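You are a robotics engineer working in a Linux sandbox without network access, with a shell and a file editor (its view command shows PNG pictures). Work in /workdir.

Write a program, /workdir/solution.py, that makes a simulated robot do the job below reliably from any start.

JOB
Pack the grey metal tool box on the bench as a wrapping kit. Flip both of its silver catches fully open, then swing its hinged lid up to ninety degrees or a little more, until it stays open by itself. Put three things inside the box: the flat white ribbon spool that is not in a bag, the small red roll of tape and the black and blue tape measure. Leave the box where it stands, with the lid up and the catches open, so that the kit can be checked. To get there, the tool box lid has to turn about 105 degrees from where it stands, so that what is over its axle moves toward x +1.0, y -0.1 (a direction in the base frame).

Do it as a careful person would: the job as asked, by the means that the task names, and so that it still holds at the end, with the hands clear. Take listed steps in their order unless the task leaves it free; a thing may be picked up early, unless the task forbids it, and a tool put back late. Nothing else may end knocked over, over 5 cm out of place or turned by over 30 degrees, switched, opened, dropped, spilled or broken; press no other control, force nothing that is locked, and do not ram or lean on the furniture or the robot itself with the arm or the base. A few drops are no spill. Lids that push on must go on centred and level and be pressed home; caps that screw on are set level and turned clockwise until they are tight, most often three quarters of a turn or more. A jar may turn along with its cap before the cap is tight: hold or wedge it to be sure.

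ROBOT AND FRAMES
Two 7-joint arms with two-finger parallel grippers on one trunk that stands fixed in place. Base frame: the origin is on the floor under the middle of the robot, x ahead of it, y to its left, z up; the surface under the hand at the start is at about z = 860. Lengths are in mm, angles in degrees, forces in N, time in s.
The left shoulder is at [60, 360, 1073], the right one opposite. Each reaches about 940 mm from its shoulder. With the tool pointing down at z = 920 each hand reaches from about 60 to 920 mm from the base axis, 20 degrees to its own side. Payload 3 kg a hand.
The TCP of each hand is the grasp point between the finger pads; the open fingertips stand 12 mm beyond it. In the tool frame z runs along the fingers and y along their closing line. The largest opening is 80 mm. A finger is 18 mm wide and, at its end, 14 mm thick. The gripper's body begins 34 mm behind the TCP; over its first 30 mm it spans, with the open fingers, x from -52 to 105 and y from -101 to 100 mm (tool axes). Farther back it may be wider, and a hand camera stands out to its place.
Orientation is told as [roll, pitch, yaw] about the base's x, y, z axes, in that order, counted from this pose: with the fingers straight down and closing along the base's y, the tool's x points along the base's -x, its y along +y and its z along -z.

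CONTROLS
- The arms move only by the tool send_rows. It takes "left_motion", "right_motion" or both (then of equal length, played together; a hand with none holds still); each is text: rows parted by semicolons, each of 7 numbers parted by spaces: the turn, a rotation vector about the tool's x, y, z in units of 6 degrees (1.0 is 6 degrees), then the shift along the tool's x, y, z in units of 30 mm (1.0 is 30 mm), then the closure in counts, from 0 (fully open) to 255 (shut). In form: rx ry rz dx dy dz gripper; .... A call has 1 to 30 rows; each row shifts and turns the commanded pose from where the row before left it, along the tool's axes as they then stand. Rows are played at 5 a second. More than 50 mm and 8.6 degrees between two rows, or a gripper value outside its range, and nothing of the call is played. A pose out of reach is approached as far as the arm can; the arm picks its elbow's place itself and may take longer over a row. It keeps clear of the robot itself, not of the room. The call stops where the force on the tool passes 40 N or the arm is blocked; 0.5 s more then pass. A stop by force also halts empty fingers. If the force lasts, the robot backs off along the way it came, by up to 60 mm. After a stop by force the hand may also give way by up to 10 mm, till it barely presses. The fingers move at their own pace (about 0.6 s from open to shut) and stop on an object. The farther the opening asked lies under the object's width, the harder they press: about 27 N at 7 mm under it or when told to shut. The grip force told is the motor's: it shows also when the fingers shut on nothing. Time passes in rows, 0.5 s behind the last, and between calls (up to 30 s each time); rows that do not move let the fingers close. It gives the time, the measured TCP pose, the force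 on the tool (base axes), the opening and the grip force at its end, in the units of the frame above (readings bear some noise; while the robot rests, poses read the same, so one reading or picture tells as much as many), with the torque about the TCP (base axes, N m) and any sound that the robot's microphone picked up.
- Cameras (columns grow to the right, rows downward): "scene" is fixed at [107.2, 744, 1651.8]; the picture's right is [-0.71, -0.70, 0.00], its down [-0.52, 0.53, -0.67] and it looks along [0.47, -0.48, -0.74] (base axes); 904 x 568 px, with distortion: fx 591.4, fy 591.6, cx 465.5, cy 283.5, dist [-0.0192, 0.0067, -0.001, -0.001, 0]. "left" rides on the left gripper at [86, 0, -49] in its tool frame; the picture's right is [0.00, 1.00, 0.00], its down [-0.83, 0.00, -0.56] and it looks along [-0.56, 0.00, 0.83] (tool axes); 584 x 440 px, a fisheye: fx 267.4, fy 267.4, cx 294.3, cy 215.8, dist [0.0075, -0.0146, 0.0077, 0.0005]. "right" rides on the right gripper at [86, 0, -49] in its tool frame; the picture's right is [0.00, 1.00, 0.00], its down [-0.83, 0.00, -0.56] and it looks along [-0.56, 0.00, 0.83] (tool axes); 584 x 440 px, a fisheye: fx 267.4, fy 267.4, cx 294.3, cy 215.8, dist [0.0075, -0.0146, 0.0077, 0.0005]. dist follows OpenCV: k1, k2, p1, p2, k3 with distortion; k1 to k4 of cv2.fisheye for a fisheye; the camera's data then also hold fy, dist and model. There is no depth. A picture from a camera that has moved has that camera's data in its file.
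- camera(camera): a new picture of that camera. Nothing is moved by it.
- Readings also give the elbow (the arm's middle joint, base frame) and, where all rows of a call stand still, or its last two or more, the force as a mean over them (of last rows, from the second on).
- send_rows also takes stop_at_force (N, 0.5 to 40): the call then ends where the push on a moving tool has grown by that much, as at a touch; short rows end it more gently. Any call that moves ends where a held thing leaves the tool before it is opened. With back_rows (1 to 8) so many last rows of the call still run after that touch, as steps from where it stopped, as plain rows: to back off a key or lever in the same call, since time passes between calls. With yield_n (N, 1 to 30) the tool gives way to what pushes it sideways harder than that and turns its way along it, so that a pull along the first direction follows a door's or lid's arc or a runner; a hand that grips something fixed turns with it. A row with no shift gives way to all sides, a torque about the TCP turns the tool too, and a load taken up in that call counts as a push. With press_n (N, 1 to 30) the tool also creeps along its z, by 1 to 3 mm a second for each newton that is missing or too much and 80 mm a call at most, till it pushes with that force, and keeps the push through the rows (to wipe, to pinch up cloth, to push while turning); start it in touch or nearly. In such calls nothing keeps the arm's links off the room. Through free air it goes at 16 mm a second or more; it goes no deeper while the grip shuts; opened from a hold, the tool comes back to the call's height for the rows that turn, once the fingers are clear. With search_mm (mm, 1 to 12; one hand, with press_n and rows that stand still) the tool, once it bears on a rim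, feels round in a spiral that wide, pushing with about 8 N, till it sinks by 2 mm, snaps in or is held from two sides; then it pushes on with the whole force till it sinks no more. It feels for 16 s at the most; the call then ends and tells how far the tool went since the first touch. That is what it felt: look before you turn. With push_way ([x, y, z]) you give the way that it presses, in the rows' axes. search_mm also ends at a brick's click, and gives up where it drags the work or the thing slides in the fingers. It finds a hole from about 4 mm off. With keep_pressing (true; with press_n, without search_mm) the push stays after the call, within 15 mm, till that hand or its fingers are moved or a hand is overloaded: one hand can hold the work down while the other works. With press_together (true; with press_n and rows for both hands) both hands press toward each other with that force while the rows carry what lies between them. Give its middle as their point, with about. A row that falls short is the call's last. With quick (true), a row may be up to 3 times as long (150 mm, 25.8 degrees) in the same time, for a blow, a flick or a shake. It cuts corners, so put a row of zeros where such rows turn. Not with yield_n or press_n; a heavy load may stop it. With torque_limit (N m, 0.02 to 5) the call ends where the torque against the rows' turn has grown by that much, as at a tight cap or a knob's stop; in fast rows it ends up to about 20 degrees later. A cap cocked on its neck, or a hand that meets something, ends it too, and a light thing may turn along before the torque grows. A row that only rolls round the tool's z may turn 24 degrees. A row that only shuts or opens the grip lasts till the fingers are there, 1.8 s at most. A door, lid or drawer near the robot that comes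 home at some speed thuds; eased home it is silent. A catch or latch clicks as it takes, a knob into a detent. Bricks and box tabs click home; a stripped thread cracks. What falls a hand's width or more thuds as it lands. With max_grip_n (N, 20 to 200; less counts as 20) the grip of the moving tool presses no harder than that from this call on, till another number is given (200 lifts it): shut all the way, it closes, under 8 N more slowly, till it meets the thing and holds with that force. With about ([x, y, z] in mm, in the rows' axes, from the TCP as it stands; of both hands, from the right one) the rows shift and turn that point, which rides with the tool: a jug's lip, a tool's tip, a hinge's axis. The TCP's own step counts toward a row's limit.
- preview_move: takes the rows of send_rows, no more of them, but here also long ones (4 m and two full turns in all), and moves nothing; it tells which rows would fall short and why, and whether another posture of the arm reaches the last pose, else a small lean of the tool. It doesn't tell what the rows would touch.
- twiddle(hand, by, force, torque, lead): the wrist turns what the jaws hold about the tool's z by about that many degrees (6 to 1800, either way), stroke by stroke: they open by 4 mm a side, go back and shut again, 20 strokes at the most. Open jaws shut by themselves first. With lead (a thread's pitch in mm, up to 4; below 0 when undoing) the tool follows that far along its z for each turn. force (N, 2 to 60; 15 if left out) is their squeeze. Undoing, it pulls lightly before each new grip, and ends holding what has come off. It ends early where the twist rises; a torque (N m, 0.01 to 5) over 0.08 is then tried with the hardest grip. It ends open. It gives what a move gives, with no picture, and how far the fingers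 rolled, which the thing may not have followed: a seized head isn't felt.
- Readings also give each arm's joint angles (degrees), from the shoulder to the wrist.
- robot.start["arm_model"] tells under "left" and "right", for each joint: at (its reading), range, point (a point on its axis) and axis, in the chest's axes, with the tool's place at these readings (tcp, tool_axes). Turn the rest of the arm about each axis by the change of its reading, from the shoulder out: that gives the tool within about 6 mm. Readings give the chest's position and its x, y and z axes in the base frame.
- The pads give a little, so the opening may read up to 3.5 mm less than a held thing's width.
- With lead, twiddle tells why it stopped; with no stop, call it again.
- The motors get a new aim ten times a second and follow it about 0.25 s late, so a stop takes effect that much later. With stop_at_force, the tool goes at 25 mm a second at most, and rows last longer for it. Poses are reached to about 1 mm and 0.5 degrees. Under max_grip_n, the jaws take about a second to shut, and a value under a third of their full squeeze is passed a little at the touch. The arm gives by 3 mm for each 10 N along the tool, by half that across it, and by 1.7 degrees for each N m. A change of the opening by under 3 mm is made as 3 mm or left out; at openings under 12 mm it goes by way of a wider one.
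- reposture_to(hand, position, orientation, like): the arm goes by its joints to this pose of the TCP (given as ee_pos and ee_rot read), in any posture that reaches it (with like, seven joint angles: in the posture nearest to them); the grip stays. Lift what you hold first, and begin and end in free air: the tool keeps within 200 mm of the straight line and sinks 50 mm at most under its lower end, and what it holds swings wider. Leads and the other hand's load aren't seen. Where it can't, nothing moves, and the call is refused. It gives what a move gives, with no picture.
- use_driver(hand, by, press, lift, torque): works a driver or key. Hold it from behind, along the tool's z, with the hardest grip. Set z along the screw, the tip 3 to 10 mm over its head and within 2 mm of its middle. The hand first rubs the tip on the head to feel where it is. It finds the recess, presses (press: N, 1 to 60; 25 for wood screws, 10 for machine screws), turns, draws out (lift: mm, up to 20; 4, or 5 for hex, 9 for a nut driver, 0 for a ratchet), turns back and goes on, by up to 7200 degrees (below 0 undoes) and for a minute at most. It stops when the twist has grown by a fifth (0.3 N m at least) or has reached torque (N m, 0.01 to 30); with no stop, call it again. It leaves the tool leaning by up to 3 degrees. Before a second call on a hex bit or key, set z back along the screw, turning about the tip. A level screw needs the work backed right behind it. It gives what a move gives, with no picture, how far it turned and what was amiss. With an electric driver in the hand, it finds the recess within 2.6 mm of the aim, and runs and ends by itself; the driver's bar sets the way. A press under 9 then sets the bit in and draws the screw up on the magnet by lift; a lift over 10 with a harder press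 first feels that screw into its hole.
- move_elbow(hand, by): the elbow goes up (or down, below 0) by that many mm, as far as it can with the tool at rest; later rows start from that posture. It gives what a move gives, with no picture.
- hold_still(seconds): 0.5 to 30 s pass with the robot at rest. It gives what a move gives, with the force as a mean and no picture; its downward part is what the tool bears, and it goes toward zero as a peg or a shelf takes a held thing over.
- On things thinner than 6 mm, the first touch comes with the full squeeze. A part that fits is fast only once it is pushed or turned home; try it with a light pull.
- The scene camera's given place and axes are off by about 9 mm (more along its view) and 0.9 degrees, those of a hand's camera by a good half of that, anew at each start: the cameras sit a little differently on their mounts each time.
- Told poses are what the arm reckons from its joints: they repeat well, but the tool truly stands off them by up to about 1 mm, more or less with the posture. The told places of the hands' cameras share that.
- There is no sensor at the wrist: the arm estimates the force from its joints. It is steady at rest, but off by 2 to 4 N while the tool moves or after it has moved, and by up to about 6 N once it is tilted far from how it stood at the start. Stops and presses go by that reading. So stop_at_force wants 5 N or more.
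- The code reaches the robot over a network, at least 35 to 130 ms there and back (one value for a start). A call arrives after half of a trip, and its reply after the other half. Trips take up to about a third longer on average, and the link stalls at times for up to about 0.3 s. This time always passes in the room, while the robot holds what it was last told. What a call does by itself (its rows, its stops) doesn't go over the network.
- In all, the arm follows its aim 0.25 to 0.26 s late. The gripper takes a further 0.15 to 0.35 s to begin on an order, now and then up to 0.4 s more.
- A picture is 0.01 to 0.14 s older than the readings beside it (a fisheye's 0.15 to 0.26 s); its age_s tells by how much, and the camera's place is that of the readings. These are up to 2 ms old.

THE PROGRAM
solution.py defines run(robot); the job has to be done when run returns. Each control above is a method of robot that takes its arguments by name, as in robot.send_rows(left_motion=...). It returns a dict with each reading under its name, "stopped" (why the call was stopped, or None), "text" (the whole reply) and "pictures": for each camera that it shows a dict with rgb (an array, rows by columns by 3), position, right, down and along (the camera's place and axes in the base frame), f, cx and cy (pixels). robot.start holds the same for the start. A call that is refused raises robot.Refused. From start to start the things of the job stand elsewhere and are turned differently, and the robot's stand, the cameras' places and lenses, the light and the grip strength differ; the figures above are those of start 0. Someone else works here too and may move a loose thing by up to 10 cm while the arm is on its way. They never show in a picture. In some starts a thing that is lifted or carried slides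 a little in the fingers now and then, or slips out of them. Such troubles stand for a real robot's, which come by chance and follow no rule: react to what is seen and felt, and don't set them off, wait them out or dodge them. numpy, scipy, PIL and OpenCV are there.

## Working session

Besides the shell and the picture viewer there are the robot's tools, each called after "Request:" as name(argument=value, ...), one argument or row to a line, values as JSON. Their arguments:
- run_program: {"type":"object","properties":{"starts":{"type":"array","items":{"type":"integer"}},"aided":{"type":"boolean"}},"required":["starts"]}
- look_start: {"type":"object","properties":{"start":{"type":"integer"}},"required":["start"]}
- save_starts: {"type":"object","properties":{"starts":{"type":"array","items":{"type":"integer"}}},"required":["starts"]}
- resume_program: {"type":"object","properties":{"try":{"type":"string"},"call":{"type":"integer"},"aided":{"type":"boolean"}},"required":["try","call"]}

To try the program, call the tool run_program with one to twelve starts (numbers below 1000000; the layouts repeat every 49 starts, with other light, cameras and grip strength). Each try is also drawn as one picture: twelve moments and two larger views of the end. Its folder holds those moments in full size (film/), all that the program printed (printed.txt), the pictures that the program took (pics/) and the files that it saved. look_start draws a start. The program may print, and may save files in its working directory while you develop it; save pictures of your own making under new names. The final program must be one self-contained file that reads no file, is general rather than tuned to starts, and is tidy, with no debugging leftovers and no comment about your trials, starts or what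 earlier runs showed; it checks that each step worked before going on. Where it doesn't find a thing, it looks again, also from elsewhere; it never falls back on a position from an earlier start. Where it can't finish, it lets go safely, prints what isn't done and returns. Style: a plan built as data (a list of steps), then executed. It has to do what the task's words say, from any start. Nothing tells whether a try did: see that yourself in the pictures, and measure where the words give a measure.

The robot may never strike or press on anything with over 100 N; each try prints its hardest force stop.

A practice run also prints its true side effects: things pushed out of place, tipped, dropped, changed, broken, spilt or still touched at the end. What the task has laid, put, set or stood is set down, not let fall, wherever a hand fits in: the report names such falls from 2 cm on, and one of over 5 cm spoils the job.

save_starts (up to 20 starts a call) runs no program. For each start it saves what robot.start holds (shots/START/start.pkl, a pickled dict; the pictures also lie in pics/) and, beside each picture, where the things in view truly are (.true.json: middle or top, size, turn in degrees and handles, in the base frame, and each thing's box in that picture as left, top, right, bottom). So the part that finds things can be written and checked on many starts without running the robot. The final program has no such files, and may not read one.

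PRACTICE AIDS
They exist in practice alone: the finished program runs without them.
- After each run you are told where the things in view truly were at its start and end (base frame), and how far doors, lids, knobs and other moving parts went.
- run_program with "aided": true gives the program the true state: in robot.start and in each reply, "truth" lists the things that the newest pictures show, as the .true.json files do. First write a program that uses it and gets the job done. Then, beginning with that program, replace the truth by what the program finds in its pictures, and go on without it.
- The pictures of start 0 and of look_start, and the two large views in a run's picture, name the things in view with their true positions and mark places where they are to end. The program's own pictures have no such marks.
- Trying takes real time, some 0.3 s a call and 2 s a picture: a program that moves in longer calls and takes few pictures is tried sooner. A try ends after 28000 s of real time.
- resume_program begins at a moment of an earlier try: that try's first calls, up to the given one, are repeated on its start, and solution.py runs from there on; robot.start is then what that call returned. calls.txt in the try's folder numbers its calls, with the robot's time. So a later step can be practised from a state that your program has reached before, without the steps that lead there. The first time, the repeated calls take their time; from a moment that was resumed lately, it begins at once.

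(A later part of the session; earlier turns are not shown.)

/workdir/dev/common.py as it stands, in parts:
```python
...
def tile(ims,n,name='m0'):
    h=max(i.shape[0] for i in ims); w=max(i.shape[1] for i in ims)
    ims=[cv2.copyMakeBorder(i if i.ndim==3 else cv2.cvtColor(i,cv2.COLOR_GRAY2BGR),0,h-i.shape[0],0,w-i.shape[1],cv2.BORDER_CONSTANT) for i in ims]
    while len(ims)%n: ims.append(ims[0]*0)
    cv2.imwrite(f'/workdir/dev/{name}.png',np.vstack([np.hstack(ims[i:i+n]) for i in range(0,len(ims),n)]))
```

Request:
run_program(
  starts=[0,21],
  aided=true,
)

```text
start 0: the program ran to its end; ended at 42 s after 21 calls; force stops 0; side effects: none; picture: runs/009_start0/film.png
truly, at the start (base frame, mm): left tool box catch middle [533.0, -19.0, 980.0], turned to 0.0 degrees (shut 0.0, open 80.0); right tool box catch middle [513.0, -258.0, 980.0], turned to 0.0 degrees (shut 0.0, open 80.0); tool box lid middle [626.0, -153.0, 1000.0], turned to -0.0 degrees (shut 0.0, open 105.0); ribbon spool middle [927.0, 447.0, 872.0], turned -90.0 degrees; insulating tape middle [324.0, 474.0, 869.0], turned 180.0 degrees; tool box middle [626.0, -153.0, 920.0], turned -95.0 degrees; tape measure middle [394.0, 330.0, 893.0], turned -91.0 degrees; small white box middle [698.0, 183.0, 890.0], turned -81.0 degrees; bagged tool handle middle [648.0, 322.0, 871.0], turned -54.0 degrees; barcode scanner trigger middle [868.0, -379.0, 985.0], turned to -0.0 degrees (shut 0.0, open 12.0); barcode scanner middle [880.0, -410.0, 956.0], turned -160.0 degrees; bagged spoon middle [685.0, 450.0, 867.0], turned -70.0 degrees; bagged pink case middle [854.0, 245.0, 876.0], turned -70.0 degrees; bagged strap middle [799.0, 372.0, 869.0], turned -78.0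 degrees
truly, at the end (base frame, mm): left tool box catch middle [533.0, -19.0, 980.0], turned to 0.0 degrees (shut 0.0, open 80.0); right tool box catch middle [513.0, -258.0, 980.0], turned to 0.0 degrees (shut 0.0, open 80.0); tool box lid middle [626.0, -153.0, 1000.0], turned to -0.0 degrees (shut 0.0, open 105.0); ribbon spool middle [927.0, 447.0, 872.0], turned -90.0 degrees; insulating tape middle [324.0, 474.0, 869.0], turned 180.0 degrees; tool box middle [626.0, -153.0, 920.0], turned -95.0 degrees; tape measure middle [394.0, 330.0, 893.0], turned -91.0 degrees
truly, parts that move: left tool box catch turns from 0 (shut) to 80 (open) degrees: 0 at the start, 0 to 0 on the way, 0 at the end; right tool box catch turns from 0 (shut) to 80 (open) degrees: 0 at the start, 0 to 0 on the way, 0 at the end; tool box lid turns from 0 (shut) to 105 (open) degrees: -0 at the start, -0 to -0 on the way, -0 at the end; barcode scanner trigger turns from 0 (shut) to 12 (open) degrees: -0 at the start, -0 to -0 on the way, -0 at the end; parcel scale tare button slides from 0 (shut) to 2 (open) mm: -0 at the start, -0 to -0 on the way, -0 at the end
41.5

start 21: the program ran to its end; ended at 44 s after 22 calls; force stops 0; side effects: none; picture: runs/009_start21/film.png
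truly, at the start (base frame, mm): left tool box catch middle [739.0, -360.0, 980.0], turned to 0.0 degrees (shut 0.0, open 80.0); right tool box catch middle [736.0, -120.0, 980.0], turned to 0.0 degrees (shut 0.0, open 80.0); tool box lid middle [633.0, -235.0, 1000.0], turned to -0.0 degrees (shut 0.0, open 105.0); ribbon spool middle [927.0, 347.0, 872.0], turned -90.0 degrees; insulating tape middle [362.0, 451.0, 869.0], turned 46.0 degrees; tool box middle [633.0, -235.0, 920.0], turned 91.0 degrees; tape measure middle [519.0, 97.0, 893.0], turned -103.0 degrees
truly, at the end (base frame, mm): left tool box catch middle [739.0, -360.0, 980.0], turned to 0.0 degrees (shut 0.0, open 80.0); right tool box catch middle [736.0, -120.0, 980.0], turned to 0.0 degrees (shut 0.0, open 80.0); tool box lid middle [633.0, -235.0, 1000.0], turned to -0.0 degrees (shut 0.0, open 105.0); ribbon spool middle [927.0, 347.0, 872.0], turned -90.0 degrees; insulating tape middle [362.0, 451.0, 869.0], turned 46.0 degrees; tool box middle [633.0, -235.0, 920.0], turned 91.0 degrees; tape measure middle [519.0, 97.0, 893.0], turned -103.0 degrees
truly, parts that move: left tool box catch turns from 0 (shut) to 80 (open) degrees: 0 at the start, 0 to 0 on the way, 0 at the end; right tool box catch turns from 0 (shut) to 80 (open) degrees: 0 at the start, 0 to 0 on the way, 0 at the end; tool box lid turns from 0 (shut) to 105 (open) degrees: -0 at the start, -0 to -0 on the way, -0 at the end; barcode scanner trigger turns from 0 (shut) to 12 (open) degrees: -0 at the start, -0 to -0 on the way, -0 at the end
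43.8
```

```bash
cd /workdir && ls runs/009_start0/pics runs/009_start21/pics && cat runs/009_start0/calls.txt | cut -c1-200 && cat runs/009_start0/pics/*right.json | head -50; cd dev && python3 - <<'EOF'
from common import *
ims=[cv2.imread(f) for f in sorted(glob.glob('/workdir/runs/009_start21/pics/*.png')) if 'scene' not in f]
tile(ims,3)
EOF
```

```text
runs/009_start0/pics:
000_left.json
000_left.png
000_right.json
000_right.png
000_scene.json
000_scene.png
002_left.json
002_left.png
004_left.json
004_left.png
007_left.json
007_left.png
013_right.json
013_right.png
016_right.json
016_right.png
020_right.json
020_right.png
022_right.json
022_right.png
026_scene.json
026_scene.png

runs/009_start21/pics:
000_left.json
000_left.png
000_right.json
000_right.png
000_scene.json
000_scene.png
002_left.json
002_left.png
005_left.json
005_left.png
007_left.json
007_left.png
014_right.json
014_right.png
016_right.json
016_right.png
020_right.json
020_right.png
023_right.json
023_right.png
028_scene.json
028_scene.png
1 1.6 s reposture_to
2 1.7 s camera
3 4.8 s reposture_to
4 4.9 s camera
5 9.8 s reposture_to
6 10.0 s camera
7 13.6 s reposture_to
8 16.7 s reposture_to
9 18.5 s reposture_to
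10 20.2 s reposture_to
11 20.3 s camera
12 23.9 s reposture_to
13 24.1 s camera
14 27.3 s reposture_to
15 30.6 s reposture_to
16 30.7 s camera
17 34.4 s reposture_to
18 34.5 s camera
19 39.6 s reposture_to
20 41.5 s reposture_to
21 41.6 s camera
{"position": [526.3, -271.3, 1335.5], "right": [-0.0003, 1.0, 0.0019], "down": [0.8264, -0.0008, 0.563], "along": [0.563, 0.0018, -0.8264], "f": 267.4, "cx": 294.3, "cy": 215.8, "fy": 267.4, "dist": [0.0075, -0.0146, 0.0077, 0.0005], "model": "fisheye", "age_s": 0.223}{"position": [367.4, -270.2, 1458.3], "right": [-0.0001, 1.0, 0.0011], "down": [0.9759, -0.0, 0.218], "along": [0.218, 0.001, -0.9759], "f": 267.4, "cx": 294.3, "cy": 215.8, "fy": 267.4, "dist": [0.0075, -0.0146, 0.0077, 0.0005], "model": "fisheye", "age_s": 0.225}{"position": [579.4, -554.3, 1396.5], "right": [-1.0, 0.0008, 0.0002], "down": [0.0008, 0.9271, 0.375], "along": [0.0001, 0.375, -0.9271], "f": 267.4, "cx": 294.3, "cy": 215.8, "fy": 267.4, "dist": [0.0075, -0.0146, 0.0077, 0.0005], "model": "fisheye", "age_s": 0.222}{"position": [599.1, 44.3, 1396.6], "right": [1.0, 0.0021, 0.0056], "down": [-0.0002, -0.9257, 0.3783], "along": [0.006, -0.3783, -0.9257], "f": 267.4, "cx": 294.3, "cy": 215.8, "fy": 267.4, "dist": [0.0075, -0.0146, 0.0077, 0.0005], "model": "fisheye", "age_s": 0.201}{"position": [417.8, -15.3, 1266.7], "right": [-0.8651, 0.5015, 0.0001], "down": [0.4865, 0.8393, 0.2426], "along": [0.1216, 0.2099, -0.9701], "f": 267.4, "cx": 294.3, "cy": 215.8, "fy": 267.4, "dist": [0.0075, -0.0146, 0.0077, 0.0005], "model": "fisheye", "age_s": 0.201}
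```

View /workdir/dev/m0.png

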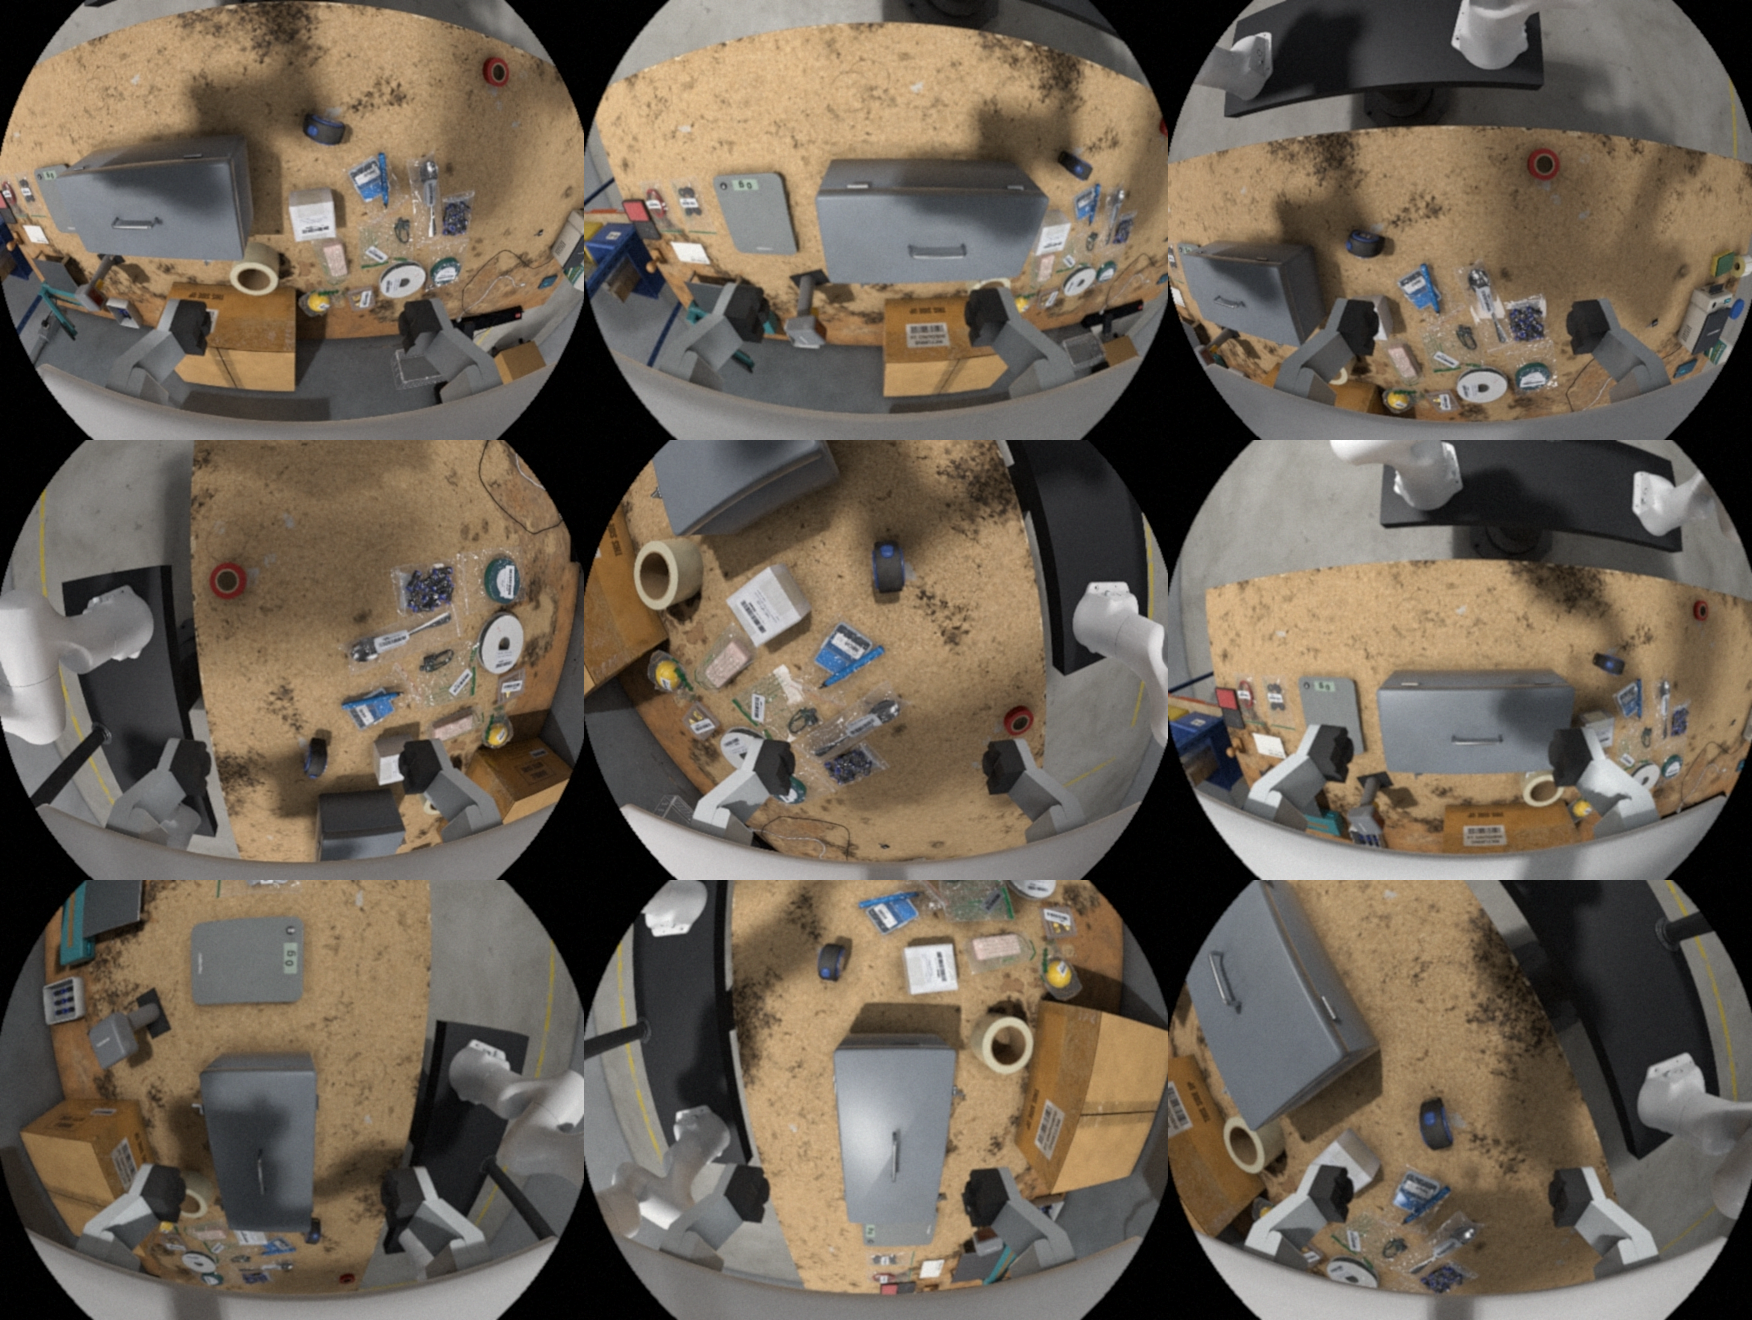

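```bash
cd /workdir && ls runs/004_start0/pics runs/005_start0/pics runs/007_start0/pics | grep png | tr '\n' ' '; cd dev && python3 - <<'EOF'
from common import *
fs=sorted(glob.glob('/workdir/runs/004_start0/pics/*right.png'))[1:5]+sorted(glob.glob('/workdir/runs/007_start0/pics/*right.png'))[1:]
fs=fs[:6]+fs[-3:]
print(fs)
tile([cv2.imread(f) for f in fs],3)
EOF
```

```text
000_left.png 000_right.png 000_scene.png 002_right.png 004_right.png 006_right.png 007_scene.png 009_right.png 011_right.png 014_right.png 016_right.png 020_left.png 022_left.png 025_left.png 026_scene.png 029_left.png 032_left.png 035_left.png 037_left.png 000_left.png 000_right.png 000_scene.png 005_left.png 016_right.png 020_right.png 025_right.png 027_right.png 029_right.png 031_right.png 037_right.png 042_right.png 046_right.png 049_right.png 051_right.png 053_right.png 068_scene.png 069_right.png 071_scene.png 073_scene.png 075_scene.png 000_left.png 000_right.png 000_scene.png 009_right.png 012_right.png 014_right.png 016_right.png 019_right.png 021_right.png 023_right.png 026_scene.png 027_right.png 030_scene.png 032_right.png 033_scene.png 035_right.png 040_left.png ['/workdir/runs/004_start0/pics/002_right.png', '/workdir/runs/004_start0/pics/004_right.png', '/workdir/runs/004_start0/pics/006_right.png', '/workdir/runs/004_start0/pics/009_right.png', '/workdir/runs/007_start0/pics/009_right.png', '/workdir/runs/007_start0/pics/012_right.png', '/workdir/runs/007_start0/pics/027_right.png', '/workdir/runs/007_start0/pics/032_right.png', '/workdir/runs/007_start0/pics/035_right.png']
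```

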